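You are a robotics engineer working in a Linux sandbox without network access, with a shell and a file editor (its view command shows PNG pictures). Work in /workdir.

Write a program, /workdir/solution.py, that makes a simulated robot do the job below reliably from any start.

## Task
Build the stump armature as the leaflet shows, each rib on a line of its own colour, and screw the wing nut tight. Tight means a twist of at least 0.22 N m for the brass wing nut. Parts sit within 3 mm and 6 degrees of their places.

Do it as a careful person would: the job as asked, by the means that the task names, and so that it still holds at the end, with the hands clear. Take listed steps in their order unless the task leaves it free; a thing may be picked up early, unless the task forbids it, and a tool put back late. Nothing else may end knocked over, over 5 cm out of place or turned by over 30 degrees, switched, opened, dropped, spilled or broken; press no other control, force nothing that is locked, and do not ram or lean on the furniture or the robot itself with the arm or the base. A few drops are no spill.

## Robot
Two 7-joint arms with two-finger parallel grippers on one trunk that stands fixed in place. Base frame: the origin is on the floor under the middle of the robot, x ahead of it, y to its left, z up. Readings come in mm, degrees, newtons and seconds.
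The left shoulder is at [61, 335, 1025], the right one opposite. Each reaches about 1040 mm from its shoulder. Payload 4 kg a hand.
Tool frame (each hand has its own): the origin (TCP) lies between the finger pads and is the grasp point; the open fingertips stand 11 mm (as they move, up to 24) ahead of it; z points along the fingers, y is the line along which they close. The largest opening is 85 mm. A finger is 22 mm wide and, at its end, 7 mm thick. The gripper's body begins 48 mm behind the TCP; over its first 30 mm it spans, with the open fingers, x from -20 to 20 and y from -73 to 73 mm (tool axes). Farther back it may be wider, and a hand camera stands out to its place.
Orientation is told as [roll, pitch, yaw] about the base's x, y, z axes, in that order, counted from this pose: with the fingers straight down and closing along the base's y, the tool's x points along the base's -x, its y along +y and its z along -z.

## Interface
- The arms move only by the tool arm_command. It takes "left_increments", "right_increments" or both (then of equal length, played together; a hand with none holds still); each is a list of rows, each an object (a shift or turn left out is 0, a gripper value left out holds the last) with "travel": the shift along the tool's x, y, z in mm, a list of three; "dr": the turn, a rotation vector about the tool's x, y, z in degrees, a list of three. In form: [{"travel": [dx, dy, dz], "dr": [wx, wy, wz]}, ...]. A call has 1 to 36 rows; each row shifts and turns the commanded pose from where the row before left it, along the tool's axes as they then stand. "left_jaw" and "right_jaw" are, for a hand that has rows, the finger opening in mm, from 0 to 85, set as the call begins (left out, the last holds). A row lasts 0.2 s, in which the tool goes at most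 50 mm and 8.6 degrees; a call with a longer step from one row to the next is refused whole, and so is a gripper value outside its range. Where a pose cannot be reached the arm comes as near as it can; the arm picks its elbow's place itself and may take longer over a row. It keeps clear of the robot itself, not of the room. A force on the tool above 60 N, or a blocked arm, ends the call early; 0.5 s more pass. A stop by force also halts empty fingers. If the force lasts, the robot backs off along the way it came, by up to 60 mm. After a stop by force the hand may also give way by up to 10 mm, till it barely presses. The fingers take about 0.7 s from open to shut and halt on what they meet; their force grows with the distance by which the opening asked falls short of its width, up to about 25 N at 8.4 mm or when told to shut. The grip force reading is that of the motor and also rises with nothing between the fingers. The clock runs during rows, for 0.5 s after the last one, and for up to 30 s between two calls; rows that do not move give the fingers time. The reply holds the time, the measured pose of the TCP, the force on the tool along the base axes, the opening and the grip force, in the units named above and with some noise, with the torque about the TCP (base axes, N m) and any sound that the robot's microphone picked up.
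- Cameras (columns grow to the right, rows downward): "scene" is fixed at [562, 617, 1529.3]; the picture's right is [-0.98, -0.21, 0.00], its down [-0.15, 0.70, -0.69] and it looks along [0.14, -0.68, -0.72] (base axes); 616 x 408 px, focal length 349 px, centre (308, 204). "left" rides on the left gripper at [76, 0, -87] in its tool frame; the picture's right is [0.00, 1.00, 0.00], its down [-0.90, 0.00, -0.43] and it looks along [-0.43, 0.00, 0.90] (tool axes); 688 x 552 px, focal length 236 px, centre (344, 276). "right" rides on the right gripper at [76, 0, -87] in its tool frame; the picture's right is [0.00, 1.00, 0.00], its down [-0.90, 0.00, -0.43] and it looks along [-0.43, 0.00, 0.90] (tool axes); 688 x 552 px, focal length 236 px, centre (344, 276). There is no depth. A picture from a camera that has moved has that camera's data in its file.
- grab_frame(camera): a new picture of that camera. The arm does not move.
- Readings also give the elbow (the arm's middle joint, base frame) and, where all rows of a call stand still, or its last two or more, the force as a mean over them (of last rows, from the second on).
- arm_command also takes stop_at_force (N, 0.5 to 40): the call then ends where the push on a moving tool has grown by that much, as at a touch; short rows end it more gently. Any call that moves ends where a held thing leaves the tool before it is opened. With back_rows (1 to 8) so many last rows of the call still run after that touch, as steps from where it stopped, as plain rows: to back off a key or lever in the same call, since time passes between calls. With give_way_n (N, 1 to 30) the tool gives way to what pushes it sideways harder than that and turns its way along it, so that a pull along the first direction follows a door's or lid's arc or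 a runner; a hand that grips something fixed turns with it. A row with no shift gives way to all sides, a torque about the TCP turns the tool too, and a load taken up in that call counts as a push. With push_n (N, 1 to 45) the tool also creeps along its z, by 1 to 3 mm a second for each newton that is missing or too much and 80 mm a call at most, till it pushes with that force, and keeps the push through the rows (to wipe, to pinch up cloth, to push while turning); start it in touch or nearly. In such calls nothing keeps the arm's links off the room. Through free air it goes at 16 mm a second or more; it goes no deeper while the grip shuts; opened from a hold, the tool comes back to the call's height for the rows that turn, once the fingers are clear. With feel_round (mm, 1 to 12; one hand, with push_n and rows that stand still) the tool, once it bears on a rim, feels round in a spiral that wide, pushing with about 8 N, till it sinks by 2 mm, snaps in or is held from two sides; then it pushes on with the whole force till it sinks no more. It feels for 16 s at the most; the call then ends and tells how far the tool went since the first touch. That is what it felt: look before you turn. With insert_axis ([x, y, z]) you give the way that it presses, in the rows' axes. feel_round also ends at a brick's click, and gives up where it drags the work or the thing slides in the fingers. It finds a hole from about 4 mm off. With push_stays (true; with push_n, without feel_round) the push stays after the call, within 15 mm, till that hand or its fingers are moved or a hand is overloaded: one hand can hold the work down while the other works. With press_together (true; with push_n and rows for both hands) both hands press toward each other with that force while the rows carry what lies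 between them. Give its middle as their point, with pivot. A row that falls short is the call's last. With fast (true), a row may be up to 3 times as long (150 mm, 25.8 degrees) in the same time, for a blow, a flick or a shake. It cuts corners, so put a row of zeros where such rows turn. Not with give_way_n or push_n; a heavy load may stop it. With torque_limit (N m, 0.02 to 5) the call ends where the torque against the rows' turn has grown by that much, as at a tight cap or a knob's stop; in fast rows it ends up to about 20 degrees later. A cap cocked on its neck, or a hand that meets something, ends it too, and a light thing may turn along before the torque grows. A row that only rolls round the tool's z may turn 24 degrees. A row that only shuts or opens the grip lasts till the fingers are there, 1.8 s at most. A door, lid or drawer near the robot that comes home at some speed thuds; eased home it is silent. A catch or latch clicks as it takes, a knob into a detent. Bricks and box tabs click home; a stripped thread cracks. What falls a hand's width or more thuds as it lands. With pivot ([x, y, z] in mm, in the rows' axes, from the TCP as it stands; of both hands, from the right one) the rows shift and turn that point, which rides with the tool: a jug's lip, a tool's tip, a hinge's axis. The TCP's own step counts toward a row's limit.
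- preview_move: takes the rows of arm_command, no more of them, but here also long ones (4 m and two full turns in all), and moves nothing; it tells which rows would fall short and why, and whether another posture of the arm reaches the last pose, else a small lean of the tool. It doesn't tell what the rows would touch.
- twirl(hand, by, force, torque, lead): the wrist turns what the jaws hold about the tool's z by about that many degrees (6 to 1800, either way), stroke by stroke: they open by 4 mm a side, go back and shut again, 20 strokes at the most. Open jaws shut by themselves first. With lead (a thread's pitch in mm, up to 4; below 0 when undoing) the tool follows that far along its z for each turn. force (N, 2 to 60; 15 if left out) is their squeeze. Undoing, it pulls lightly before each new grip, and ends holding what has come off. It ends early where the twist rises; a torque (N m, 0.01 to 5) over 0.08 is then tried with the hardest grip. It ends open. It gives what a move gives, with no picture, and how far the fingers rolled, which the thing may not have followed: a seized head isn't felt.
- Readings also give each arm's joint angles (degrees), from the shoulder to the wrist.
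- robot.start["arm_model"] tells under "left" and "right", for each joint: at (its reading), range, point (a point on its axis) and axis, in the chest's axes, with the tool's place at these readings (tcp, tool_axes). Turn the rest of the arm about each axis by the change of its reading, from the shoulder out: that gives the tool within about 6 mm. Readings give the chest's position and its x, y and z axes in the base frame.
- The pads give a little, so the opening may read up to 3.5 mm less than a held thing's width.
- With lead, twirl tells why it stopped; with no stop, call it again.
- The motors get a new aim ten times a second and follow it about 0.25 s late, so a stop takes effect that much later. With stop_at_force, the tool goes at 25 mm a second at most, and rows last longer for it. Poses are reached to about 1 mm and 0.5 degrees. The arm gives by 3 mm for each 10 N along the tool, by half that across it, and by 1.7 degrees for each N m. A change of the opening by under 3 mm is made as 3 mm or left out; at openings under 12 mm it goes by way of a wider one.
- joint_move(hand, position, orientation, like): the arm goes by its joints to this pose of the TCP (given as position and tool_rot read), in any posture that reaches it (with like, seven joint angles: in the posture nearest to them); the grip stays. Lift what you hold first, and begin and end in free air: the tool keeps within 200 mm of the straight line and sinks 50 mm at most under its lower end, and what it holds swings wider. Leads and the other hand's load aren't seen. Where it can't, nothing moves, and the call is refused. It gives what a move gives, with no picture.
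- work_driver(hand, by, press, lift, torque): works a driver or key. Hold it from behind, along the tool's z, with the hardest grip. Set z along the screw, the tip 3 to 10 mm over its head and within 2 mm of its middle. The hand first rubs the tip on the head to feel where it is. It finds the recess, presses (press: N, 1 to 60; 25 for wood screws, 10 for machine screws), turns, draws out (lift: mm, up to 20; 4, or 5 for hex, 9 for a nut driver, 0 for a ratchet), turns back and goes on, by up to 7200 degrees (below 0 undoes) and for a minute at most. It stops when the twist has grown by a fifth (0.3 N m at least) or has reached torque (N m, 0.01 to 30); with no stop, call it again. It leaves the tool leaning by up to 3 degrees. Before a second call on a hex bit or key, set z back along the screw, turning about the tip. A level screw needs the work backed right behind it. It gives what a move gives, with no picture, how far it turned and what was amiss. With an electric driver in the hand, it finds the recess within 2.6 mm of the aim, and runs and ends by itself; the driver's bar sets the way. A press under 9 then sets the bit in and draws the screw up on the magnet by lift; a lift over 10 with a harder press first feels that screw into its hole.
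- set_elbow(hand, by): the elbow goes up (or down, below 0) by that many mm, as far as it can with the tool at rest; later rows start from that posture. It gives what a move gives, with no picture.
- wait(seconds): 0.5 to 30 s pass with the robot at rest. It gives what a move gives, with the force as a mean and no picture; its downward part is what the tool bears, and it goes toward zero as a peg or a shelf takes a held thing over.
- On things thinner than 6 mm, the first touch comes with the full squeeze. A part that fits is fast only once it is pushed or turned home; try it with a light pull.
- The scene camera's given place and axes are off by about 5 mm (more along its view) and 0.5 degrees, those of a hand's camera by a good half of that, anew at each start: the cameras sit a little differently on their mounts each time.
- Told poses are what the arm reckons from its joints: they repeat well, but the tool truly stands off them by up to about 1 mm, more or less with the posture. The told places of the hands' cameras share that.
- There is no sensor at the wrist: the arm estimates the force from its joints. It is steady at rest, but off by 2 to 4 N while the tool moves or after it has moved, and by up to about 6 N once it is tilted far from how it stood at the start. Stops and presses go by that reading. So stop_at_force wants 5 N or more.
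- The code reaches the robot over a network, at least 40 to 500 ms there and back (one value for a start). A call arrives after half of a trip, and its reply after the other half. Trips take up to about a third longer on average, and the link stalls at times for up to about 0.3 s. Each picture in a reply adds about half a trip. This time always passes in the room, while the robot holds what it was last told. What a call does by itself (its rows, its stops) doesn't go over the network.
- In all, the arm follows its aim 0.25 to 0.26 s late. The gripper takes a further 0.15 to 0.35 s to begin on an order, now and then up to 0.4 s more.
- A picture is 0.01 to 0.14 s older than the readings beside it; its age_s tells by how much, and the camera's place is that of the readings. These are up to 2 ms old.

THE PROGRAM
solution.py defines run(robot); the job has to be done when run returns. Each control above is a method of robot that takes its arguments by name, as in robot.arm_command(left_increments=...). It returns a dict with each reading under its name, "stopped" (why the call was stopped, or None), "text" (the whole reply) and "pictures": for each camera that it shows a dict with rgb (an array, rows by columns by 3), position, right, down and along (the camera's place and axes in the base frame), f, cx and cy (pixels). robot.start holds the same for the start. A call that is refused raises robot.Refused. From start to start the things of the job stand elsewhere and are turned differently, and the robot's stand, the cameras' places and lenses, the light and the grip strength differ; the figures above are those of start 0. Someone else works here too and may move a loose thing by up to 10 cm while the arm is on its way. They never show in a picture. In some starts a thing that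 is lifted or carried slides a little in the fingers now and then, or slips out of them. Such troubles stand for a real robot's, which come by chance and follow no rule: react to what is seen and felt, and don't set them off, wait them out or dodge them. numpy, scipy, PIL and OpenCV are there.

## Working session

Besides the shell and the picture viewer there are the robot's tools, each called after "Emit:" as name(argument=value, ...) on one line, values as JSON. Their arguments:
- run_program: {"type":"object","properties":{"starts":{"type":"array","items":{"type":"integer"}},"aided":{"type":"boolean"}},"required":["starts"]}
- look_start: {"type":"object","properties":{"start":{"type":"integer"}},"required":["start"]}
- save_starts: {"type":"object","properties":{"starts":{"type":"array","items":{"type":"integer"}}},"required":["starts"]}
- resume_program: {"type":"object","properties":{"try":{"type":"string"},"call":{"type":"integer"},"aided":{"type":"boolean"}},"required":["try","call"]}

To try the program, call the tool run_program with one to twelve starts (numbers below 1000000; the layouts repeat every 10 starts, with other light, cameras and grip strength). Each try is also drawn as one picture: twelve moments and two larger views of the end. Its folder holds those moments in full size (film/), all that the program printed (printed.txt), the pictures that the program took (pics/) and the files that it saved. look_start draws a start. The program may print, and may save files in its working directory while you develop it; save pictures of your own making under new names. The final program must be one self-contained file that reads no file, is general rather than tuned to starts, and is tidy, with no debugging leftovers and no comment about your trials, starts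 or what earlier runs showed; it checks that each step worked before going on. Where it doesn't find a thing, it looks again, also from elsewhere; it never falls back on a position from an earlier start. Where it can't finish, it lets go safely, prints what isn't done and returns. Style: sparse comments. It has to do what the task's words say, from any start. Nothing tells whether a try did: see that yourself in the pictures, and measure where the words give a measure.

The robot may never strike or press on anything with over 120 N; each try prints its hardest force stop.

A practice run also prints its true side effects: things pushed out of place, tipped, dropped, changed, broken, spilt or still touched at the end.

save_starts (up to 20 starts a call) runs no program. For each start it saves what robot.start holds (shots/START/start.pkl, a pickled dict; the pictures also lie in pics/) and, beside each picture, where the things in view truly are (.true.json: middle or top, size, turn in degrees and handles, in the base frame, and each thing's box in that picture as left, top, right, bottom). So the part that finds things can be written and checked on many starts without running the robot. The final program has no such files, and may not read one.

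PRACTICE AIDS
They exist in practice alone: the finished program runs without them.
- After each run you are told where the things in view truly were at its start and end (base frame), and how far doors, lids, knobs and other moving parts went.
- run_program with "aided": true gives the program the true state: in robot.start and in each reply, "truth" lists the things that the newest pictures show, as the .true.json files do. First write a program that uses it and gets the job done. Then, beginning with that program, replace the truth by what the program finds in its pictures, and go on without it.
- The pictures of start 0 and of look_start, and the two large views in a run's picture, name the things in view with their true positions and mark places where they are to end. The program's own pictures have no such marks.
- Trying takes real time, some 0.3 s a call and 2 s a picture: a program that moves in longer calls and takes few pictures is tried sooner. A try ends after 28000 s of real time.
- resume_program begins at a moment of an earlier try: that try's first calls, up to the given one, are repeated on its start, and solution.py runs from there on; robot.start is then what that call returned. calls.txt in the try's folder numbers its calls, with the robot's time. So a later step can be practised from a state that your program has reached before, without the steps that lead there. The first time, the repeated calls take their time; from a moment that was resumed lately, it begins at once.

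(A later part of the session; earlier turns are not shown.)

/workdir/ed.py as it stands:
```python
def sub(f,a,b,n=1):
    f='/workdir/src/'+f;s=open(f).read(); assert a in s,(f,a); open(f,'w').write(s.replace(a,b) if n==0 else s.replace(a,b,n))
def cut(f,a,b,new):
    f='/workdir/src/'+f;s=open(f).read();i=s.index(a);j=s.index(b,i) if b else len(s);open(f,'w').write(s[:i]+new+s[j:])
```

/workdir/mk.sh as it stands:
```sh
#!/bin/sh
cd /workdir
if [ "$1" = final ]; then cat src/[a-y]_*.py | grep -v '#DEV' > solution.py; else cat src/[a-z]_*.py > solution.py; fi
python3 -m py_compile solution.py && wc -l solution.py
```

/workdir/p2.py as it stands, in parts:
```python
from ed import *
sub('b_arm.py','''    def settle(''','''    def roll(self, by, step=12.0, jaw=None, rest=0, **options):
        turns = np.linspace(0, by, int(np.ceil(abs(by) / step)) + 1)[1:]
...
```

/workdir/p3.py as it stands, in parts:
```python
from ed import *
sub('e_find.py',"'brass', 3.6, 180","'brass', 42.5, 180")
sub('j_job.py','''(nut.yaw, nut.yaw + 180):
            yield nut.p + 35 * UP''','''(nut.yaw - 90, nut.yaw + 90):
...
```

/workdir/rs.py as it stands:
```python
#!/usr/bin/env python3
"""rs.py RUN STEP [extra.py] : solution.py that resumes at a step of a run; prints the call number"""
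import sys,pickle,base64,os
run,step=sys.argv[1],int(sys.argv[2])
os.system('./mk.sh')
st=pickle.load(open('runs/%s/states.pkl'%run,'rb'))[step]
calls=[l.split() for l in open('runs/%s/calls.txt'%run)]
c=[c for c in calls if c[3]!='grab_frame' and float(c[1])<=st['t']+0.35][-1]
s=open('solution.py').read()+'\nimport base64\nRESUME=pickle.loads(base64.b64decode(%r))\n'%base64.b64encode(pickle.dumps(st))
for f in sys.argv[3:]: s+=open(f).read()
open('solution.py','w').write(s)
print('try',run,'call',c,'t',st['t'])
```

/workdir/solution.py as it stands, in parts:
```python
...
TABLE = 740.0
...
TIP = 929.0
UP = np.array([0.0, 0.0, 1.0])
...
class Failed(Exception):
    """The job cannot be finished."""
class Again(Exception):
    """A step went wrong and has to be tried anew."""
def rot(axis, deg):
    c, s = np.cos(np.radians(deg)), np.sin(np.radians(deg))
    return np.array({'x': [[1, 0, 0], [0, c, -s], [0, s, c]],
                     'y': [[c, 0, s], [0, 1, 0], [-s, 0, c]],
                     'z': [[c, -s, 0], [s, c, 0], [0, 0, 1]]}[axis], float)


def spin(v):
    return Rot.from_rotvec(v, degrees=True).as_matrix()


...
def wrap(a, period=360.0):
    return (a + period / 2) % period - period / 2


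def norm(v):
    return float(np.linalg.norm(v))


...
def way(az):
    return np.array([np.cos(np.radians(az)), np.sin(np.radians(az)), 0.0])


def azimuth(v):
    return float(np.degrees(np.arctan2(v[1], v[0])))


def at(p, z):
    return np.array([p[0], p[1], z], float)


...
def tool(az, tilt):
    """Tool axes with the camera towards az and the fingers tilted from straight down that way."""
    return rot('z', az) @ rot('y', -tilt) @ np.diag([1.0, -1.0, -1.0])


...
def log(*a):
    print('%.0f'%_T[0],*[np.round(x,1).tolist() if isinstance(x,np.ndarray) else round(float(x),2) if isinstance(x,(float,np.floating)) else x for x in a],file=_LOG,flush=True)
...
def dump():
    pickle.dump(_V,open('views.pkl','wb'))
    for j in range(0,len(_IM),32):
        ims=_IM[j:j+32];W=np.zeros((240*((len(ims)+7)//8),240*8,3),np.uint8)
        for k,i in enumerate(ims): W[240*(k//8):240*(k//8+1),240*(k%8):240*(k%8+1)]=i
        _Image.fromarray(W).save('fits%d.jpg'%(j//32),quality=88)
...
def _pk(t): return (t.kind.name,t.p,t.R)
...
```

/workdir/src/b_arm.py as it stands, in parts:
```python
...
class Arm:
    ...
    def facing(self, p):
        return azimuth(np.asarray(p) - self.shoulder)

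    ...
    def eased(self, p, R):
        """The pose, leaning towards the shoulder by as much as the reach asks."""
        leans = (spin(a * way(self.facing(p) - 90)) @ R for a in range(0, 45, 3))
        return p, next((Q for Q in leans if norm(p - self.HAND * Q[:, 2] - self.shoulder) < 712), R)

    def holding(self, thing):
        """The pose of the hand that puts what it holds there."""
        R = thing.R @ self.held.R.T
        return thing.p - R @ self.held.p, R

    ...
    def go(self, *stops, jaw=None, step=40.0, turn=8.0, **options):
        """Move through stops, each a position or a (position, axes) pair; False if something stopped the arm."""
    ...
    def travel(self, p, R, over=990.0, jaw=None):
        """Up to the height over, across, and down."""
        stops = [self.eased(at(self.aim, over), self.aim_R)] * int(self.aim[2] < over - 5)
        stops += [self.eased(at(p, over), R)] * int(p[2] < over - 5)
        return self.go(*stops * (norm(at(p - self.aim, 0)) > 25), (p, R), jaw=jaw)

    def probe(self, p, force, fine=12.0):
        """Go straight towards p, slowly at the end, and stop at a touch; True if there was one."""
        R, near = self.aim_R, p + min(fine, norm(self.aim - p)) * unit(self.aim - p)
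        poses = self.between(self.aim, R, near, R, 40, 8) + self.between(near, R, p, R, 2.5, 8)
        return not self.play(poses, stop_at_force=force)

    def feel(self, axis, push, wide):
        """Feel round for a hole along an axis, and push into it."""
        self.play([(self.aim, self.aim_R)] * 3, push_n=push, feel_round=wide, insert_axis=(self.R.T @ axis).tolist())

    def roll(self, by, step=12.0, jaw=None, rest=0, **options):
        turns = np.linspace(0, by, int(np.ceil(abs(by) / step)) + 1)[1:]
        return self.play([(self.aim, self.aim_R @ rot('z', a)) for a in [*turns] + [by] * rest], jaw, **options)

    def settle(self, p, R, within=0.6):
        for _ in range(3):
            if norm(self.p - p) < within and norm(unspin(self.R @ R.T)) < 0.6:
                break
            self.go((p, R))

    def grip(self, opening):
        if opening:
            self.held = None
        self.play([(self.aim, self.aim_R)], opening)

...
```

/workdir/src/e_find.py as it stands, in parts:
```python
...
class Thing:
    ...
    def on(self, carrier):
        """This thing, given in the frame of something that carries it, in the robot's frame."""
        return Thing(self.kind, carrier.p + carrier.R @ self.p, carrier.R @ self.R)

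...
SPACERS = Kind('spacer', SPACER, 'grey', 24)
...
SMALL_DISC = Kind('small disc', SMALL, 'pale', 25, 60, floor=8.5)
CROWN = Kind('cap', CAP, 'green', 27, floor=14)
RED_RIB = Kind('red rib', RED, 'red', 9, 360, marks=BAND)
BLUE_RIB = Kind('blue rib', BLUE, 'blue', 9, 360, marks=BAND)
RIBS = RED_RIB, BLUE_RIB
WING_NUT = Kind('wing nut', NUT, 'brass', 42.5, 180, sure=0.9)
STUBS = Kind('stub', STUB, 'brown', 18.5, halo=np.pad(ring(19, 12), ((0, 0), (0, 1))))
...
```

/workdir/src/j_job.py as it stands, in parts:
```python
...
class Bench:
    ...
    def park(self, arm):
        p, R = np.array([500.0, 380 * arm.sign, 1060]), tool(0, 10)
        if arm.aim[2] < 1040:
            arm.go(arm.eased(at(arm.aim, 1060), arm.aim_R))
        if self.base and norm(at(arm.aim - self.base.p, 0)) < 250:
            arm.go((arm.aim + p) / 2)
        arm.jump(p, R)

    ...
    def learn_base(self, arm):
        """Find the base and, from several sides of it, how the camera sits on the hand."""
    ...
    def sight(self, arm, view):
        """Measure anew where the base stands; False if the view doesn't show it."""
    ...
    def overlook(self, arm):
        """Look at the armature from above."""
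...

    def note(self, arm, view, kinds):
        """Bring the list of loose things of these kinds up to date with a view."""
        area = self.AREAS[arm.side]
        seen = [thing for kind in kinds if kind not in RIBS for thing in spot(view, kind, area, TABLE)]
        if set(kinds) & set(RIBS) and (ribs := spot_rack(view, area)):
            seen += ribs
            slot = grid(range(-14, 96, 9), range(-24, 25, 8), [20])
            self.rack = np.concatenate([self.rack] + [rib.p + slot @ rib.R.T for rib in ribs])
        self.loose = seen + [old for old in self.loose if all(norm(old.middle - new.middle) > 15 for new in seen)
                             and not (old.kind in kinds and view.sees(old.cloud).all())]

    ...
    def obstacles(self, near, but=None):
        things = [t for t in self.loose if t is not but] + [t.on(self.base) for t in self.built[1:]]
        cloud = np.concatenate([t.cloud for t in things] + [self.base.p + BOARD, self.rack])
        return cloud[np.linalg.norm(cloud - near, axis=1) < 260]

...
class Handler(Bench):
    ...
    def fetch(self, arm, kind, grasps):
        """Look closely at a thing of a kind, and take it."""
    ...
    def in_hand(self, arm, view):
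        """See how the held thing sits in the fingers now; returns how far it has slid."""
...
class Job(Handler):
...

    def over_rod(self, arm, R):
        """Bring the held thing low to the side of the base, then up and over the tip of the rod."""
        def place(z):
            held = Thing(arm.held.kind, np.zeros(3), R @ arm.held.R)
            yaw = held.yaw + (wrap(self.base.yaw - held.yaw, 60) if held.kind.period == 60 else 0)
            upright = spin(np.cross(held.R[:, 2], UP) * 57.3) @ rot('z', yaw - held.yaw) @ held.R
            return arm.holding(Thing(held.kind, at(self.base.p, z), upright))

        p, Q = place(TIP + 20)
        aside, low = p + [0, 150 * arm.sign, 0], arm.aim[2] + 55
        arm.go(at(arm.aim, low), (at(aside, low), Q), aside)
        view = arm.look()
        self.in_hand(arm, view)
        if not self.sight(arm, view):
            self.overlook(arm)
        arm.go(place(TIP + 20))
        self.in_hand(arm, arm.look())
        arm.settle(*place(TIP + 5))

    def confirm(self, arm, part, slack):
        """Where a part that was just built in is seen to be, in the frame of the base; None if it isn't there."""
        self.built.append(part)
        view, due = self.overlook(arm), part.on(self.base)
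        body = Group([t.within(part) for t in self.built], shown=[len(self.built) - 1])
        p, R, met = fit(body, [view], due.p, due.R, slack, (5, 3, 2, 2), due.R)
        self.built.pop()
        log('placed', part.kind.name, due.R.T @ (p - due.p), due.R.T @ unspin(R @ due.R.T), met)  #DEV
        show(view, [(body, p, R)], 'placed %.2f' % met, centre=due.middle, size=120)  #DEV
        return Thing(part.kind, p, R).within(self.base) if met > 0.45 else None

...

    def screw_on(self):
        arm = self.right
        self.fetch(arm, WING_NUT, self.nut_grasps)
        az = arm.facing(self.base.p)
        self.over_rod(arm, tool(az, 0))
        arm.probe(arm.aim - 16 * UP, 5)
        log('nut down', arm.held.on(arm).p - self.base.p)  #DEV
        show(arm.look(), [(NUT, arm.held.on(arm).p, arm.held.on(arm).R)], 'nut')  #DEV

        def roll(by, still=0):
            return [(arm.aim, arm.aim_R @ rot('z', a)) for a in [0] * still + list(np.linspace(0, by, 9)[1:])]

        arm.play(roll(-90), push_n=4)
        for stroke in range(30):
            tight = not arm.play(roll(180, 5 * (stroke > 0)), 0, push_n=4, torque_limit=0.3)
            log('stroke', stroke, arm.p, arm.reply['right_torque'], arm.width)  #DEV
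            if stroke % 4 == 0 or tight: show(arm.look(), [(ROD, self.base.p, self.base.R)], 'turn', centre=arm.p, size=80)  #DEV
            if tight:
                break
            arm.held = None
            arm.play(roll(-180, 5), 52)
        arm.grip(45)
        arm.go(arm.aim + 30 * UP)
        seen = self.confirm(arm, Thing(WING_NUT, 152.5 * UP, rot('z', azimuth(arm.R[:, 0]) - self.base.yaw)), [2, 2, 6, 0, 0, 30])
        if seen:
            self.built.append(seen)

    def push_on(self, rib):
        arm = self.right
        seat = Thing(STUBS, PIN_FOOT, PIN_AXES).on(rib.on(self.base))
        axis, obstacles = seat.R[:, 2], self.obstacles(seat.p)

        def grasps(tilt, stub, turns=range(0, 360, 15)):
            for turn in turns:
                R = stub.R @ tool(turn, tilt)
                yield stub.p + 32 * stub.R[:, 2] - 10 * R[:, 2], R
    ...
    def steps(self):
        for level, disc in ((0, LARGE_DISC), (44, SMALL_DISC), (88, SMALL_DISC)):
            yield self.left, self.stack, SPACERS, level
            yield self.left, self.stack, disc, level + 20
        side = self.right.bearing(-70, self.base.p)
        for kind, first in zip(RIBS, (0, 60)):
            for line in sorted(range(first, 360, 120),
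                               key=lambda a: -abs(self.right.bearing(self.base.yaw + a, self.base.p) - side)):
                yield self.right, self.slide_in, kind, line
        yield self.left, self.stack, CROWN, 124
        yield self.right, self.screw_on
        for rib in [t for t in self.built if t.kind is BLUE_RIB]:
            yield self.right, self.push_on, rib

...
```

```bash
cd /workdir; cut -c1-215 runs/016_start0/log.txt | tail -n +12 | grep -E 'torque_limit|NUT|sight|width|stopped|held|nut' | sed "s/{'torque_limit': 0.3}//; s/r play //"
```

```text
606 held wing nut [-0.6, -0.4, 0.7] [-0.1, 1.7, -0.0] 0.89 [14.300000190734863, 9.199999809265137, 7.900000095367432, 6.599999904632568]
606 sight [673.4, -112.8, 764.5] [-0.3, -0.6, 0.4] -0.22 0.86
609 held wing nut [-0.1, -0.1, 0.2] [-0.1, -0.2, 0.0] 0.88 [14.199999809265137, 13.699999809265137, 6.599999904632568, 5.300000190734863]
614    [673.8, -112.6, 942.0] err [-1.0, 0.1, 8.2] [-0.1, -0.0, 0.0] F [1.6, -0.8, 1.9] T 0.06 w 39.6 [12, 55, -28, 40, 24, 88, 90] {'stop_at_force': 5} stopped in row 5 (right hand): the force on the tool ch
614 nut down [-0.9, 0.1, 161.7]
620    [672.8, -112.5, 958.2] err [0.5, -0.9, -8.6] [-0.2, -0.0, -0.0] F [1.0, -2.7, -0.4] T 0.0 w 39.6 [22, 53, 6, 41, -3, 86, -79] {'stop_at_force': 6} stopped in row 5 (right hand): the force on the tool c
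631    [673.6, -112.5, 952.2] err [-0.2, -1.0, 0.2] [-0.2, 0.2, -0.2] F [-0.8, -4.9, 1.1] T 0.01 w 18.0 [12, 56, -29, 39, 25, 89, -90]   
647    [673.4, -112.4, 951.4] err [-0.2, -0.5, -0.2] [-0.2, 0.4, -0.1] F [-1.1, -3.3, 0.7] T 0.06 w 18.0 [11, 56, -33, 39, 28, 90, -91]   
661    [673.8, -112.4, 951.6] err [-0.3, -1.4, -0.8] [-0.4, 0.0, -0.3] F [0.0, -5.0, 0.4] T 0.13 w 16.8 [10, 56, -34, 40, 29, 90, -92]   
675    [673.4, -112.7, 950.6] err [-0.2, 0.0, -1.1] [-0.1, 0.0, -0.2] F [0.5, -2.0, -1.8] T 0.08 w 16.8 [10, 57, -37, 40, 32, 90, -93]   
691    [673.3, -112.9, 949.8] err [-0.4, 0.1, -0.8] [-0.0, 0.1, 0.0] F [0.8, -2.1, -0.5] T 0.03 w 16.8 [9, 57, -38, 40, 32, 90, -93]   
706    [673.4, -112.7, 949.2] err [-0.5, 0.2, -0.8] [-0.1, 0.1, 0.0] F [-2.3, -0.5, -1.6] T 0.0 w 16.8 [9, 58, -41, 40, 35, 90, -94]   
721    [673.6, -112.8, 948.8] err [-0.5, 0.3, -0.6] [-0.0, 0.2, 0.1] F [1.3, -0.7, 1.0] T 0.04 w 16.8 [8, 58, -43, 40, 37, 91, -95]   
738    [673.3, -112.8, 948.1] err [-0.6, 0.3, -0.4] [0.1, 0.0, 0.1] F [1.2, 2.0, -1.4] T 0.02 w 16.8 [8, 59, -46, 40, 40, 91, -95]   
753    [673.3, -112.8, 947.9] err [-0.5, 0.1, -1.1] [0.1, 0.1, 0.1] F [-0.3, -1.8, -2.2] T 0.1 w 16.8 [7, 59, -48, 40, 41, 91, -96]   
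770    [673.2, -112.7, 946.8] err [-0.2, 0.1, -0.8] [-0.2, -0.0, -0.1] F [1.1, -1.5, -2.0] T 0.03 w 16.8 [7, 60, -50, 40, 43, 92, -97]   
784    [673.5, -112.8, 946.0] err [-0.8, 0.3, -0.7] [0.2, -0.0, -0.2] F [-0.7, 1.8, 1.2] T 0.08 w 16.8 [6, 60, -52, 40, 44, 92, -97]   
800    [673.4, -112.9, 945.8] err [0.2, -0.4, -0.9] [-0.1, 0.7, 26.8] F [1.2, -0.6, 0.2] T 0.1 w 16.8 [5, 61, -57, 40, 48, 94, -71]  stopped in row 18 (right hand): the torque grew by the
802 NUT [0.2, 0.3, 153.3] -8.23 0.8
802 sight [674.5, -112.8, 764.3] [1.0, -0.1, -0.3] -0.11 0.84
802 width 17.2 0.26 25.0 
804 NUT [-0.0, 0.0, 155.1] -8.92 0.85
804 sight [674.0, -112.7, 764.1] [-0.4, 0.1, -0.2] -0.04 0.84
804 width 17.2 0.23 25.5 
808 NUT [-0.0, -0.0, 154.3] -12.23 0.85
808 sight [674.2, -113.0, 764.2] [0.2, -0.3, 0.1] -0.02 0.85
808 width 17.2 0.41 25.1 
811 NUT [0.1, 0.1, 154.8] -13.49 0.89
811 sight [674.1, -112.8, 764.0] [-0.1, 0.2, -0.2] 0.01 0.87
811 width 17.2 0.33 24.5 
814 NUT [0.0, -0.0, 154.6] -17.54 0.9
814 sight [674.3, -113.0, 764.1] [0.1, -0.2, 0.1] -0.07 0.87
814 width 17.2 0.32 24.4 
817 NUT [0.1, 0.1, 155.1] -20.54 0.87
817 sight [674.4, -112.7, 764.0] [0.1, 0.3, -0.1] -0.05 0.86
817 width 17.2 0.28 25.0 
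820 NUT [-0.2, -0.2, 154.6] -21.52 0.9
820 sight [674.1, -113.1, 764.0] [-0.3, -0.4, 0.0] -0.02 0.88
820 width 17.6 0.18 24.5 
823 NUT [0.1, -0.0, 154.7] -24.52 0.87
823 sight [674.0, -113.1, 763.9] [-0.0, 0.1, -0.2] -0.05 0.86
823 width 17.6 0.34 24.8 
826 NUT [0.1, 0.0, 155.1] -26.91 0.86
826 sight [674.1, -113.0, 764.1] [0.1, 0.0, 0.3] -0.08 0.86
826 width 17.6 0.44 25.3 
829 NUT [0.2, 0.1, 154.7] -30.3 0.88
829 sight [674.4, -113.0, 763.9] [0.2, 0.1, -0.2] 0.0 0.85
829 width 17.6 0.39 25.0 
832 NUT [0.1, 0.0, 155.0] -32.1 0.82
832 sight [674.4, -112.9, 763.9] [0.0, 0.1, -0.0] -0.02 0.85
838 sight [673.7, -112.2, 764.0] [-0.7, 0.7, 0.2] 0.23 0.77
```

```bash
cd /workdir
cat > p4.py <<'EOF'
from ed import *
sub('e_find.py',"'brass', 42.5, 180","'brass', 41.5, 180")
sub('b_arm.py','''    def roll(self, by, step=12.0, jaw=None, rest=0, **options):
        turns = np.linspace(0, by, int(np.ceil(abs(by) / step)) + 1)[1:]
        return self.play([(self.aim, self.aim_R @ rot('z', a)) for a in [*turns] + [by] * rest], jaw, **options)
''','''    def roll(self, by, step, jaw=None, sink=0.0, rest=0, **options):
        """Turn about the fingers' line, once they have had the time to reach a new opening."""
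        shares = [0] * 4 * (jaw is not None) + [*np.linspace(0, 1, int(np.ceil(abs(by) / step)) + 1)[1:]] + [1] * rest
        return self.play([(self.aim - k * sink * UP, self.aim_R @ rot('z', k * by)) for k in shares], jaw, **options)
''')
sub('j_job.py','''    def note(''','''    def round_views(self, arm, p):
        """Views of a place from three sides, from as low as the things round it allow."""
        cloud = self.obstacles(p)
        z = cloud[np.linalg.norm(cloud - p, axis=1) < 230, 2].max(initial=TABLE + 70) + 45
        az = arm.facing(p)
        for turn, reach in ((180, 110), (-90 * arm.sign, 85), (90 * arm.sign, 85)):
            eye = at(p, z) + reach * way(az + turn) - 35 * way(az)
            arm.travel(*arm.eased(eye, tool(az, 12)), max(z, 975 * (norm(at(arm.aim - p, 0)) > 160)), jaw=85)
            yield arm.look()

    def note(''')
cut('j_job.py','    def screw_on','    def push_on','''    def start_nut(self):
        arm = self.right
        self.fetch(arm, WING_NUT, self.nut_grasps)
        R = tool(arm.facing(self.base.p) + 100, 0)
        self.over_rod(arm, R)
        for _ in range(4):
            arm.probe(arm.aim - 18 * UP, 5, 18)
            if arm.held.on(arm).p[2] > TIP - 1.5:
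                arm.feel(-UP, 6, 4)
            log('nut down', arm.held.on(arm).p - self.base.p)  #DEV
            arm.roll(180, 12)
            low = arm.p[2]
            if arm.probe(arm.aim + 10 * UP, 6) and arm.p[2] < low + 3:
                return arm.grip(56)
            arm.go(arm.aim + 20 * UP)
            self.line_up(arm, R)
        raise Failed('the wing nut did not take the thread')

    def tighten(self):
        """Half turns with the hub between the fingers, which bear on the wings."""
        arm, idle = self.right, []
        az = arm.facing(self.base.p) + 100
        wings = azimuth(arm.R[:, 1])
        start = az + wrap(wings - az, 180)
        arm.go((at(self.base.p, TIP + 23), tool(start, 0)))
        for stroke in range(24):
            free = arm.roll(wrap(start - az, 180) + 180, 9, jaw=0, torque_limit=0.3)
            if not 12 < arm.width < 24:
                raise Failed('the wing nut is not between the fingers')
            if free:
                idle.append(arm.twist)
            elif self.snug(arm, np.median(idle or [0])):
                break
            start = az + wrap(azimuth(arm.aim_R[:, 0]) - az, 180)
            arm.roll(-(start - azimuth(arm.aim_R[:, 0])) % -360, 22, jaw=54, sink=0.6 * (stroke < 12))
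        else:
            raise Failed('the wing nut did not get tight')
        arm.grip(54)
        arm.go(arm.aim + 30 * UP)
        self.built.append(Thing(WING_NUT, 154.5 * UP, rot('z', azimuth(arm.R[:, 0]) + 28 - self.base.yaw)))

    def snug(self, arm, idle):
        """Turn on by small steps till the twist is well over what is asked; False if the nut still runs free."""
        yaw = self.base.yaw
        for _ in range(6):
            twists = []
            for _ in range(4):
                arm.roll(3, 1.5, rest=2)
                twists.append(arm.twist - idle)
            self.sight(arm, arm.look())
            log('twist', np.array(twists) * 10, idle, wrap(self.base.yaw - yaw))  #DEV
            if np.mean(twists) > 0.36 or wrap(yaw - self.base.yaw) > 3:
                return True
            if np.mean(twists) < 0.1:
                break
        return False

''')
sub('j_job.py',"        yield self.right, self.screw_on\n","        yield self.right, self.start_nut\n        yield self.right, self.tighten\n")
cut('j_job.py','    def over_rod','    def confirm','''    def above_rod(self, arm, R, z):
        """The pose near the axes R that holds the thing upright over the rod, its flats turned to the rod's."""
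        held = Thing(arm.held.kind, np.zeros(3), R @ arm.held.R)
        yaw = held.yaw + (wrap(self.base.yaw - held.yaw, 60) if held.kind.period == 60 else 0)
        upright = spin(np.cross(held.R[:, 2], UP) * 57.3) @ rot('z', yaw - held.yaw) @ held.R
        return arm.holding(Thing(held.kind, at(self.base.p, z), upright))

    def over_rod(self, arm, R):
        """Bring the held thing low to the side of the base, then up and over the tip of the rod."""
        p, Q = self.above_rod(arm, R, TIP + 20)
        aside, low = p + [0, 150 * arm.sign, 0], arm.aim[2] + 55
        arm.go(at(arm.aim, low), (at(aside, low), Q), aside)
        self.line_up(arm, R)

    def line_up(self, arm, R):
        view = arm.look()
        self.in_hand(arm, view)
        if not self.sight(arm, view):
            self.overlook(arm)
        arm.go(self.above_rod(arm, R, TIP + 20))
        self.in_hand(arm, arm.look())
        arm.settle(*self.above_rod(arm, R, TIP + 5))

''')
EOF
python3 p4.py; cat > exp2.py <<'EOF'

import random
_play=Arm.play;DROP=[None];TR=[]
def play(self,poses,jaw=None,**o):
    if DROP[0] is not None and self.held and len(poses)>3:
        k=min(DROP[0],len(poses)-2);DROP[0]=None
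        _play(self,poses[:k-1]);h=self.held;self.held=None
        _play(self,poses[k-1:k+2],self.width+14);log('DROP',h.kind.name,k,h.on(self).p)
        raise Again('dropped')
    return _play(self,poses,jaw,**o)
Arm.play=play
_look=Arm.look
def look(self):
    g=self.robot.grab_frame
    class P:
        def __init__(s,r): s.r=r
        def grab_frame(s,**k):
            r=s.r.grab_frame(**k);TR.append(r.get('truth',[]));return r
    r=self.robot;self.robot=P(r)
    try: return _look(self)
    finally: self.robot=r
Arm.look=look
def build(self):
    for arm in (self.left, self.right): self.park(arm)
    self.learn_base(self.right)
    known=[t['centre'] for t in self.robot.start['truth']]+[t['centre'] for T in TR for t in T]
    cases=[]
    def case(arm,name,kind,step,*a):
        DROP[0]=random.randint(4,15)
        try: step(*a)
        except Again as e:
            log('AGAIN',e)
            if 'dropped' not in str(e) and 'slipped' not in str(e): return
        DROP[0]=None
        near=arm.p.copy()
        arm.go(arm.eased(at(arm.aim,975),arm.aim_R),jaw=85)
        arm.go(arm.eased(at(near,975)-40*way(arm.facing(near)),tool(arm.facing(near),15)))
        n0=len(_V);arm.look()
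        c=[t for t in TR[-1] if name in t['name'] and min(norm(np.array(t['centre'])-k) for k in known)>3]
        log('LANDED',name,c)
        if c and c[0]['centre'][2]>735:
            p=np.array(c[0]['centre'])
            for v in self.round_views(arm,at(p,750)): pass
        known.extend(t['centre'] for T in TR[n0:] for t in T)
        cases.append(dict(kind=kind.name,near=near,views=list(range(n0,len(_V))),truth=c,loose=[_pk(t) for t in self.loose],base=_pk(self.base),rack=self.rack))
        pickle.dump((cases,TR),open('cases.pkl','wb'))
    r=self.right
    def sti(line):
        self.push_on(Thing(BLUE_RIB,24*way(line),rot('z',line)))
    for line in random.sample([0,120,240],2): case(r,'red',RED_RIB,self.slide_in,RED_RIB,line)
    case(r,'nut',WING_NUT,self.start_nut)
    case(r,'stub',STUBS,sti,random.choice([60,180,300]))
    self.park(r);self.learn_base(self.left)
    known.extend(t['centre'] for T in TR for t in T)
    case(self.left,'spacer',SPACERS,self.stack,SPACERS,0)
    case(self.left,*random.choice([('small',SMALL_DISC,self.stack,SMALL_DISC,20),('crown',CROWN,self.stack,CROWN,20),('spacer',SPACERS,self.stack,SPACERS,0)]))
Job.build=build
EOF
./mk.sh; cat exp2.py >> solution.py; python3 -m py_compile solution.py
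```

```text
1194 solution.py
```

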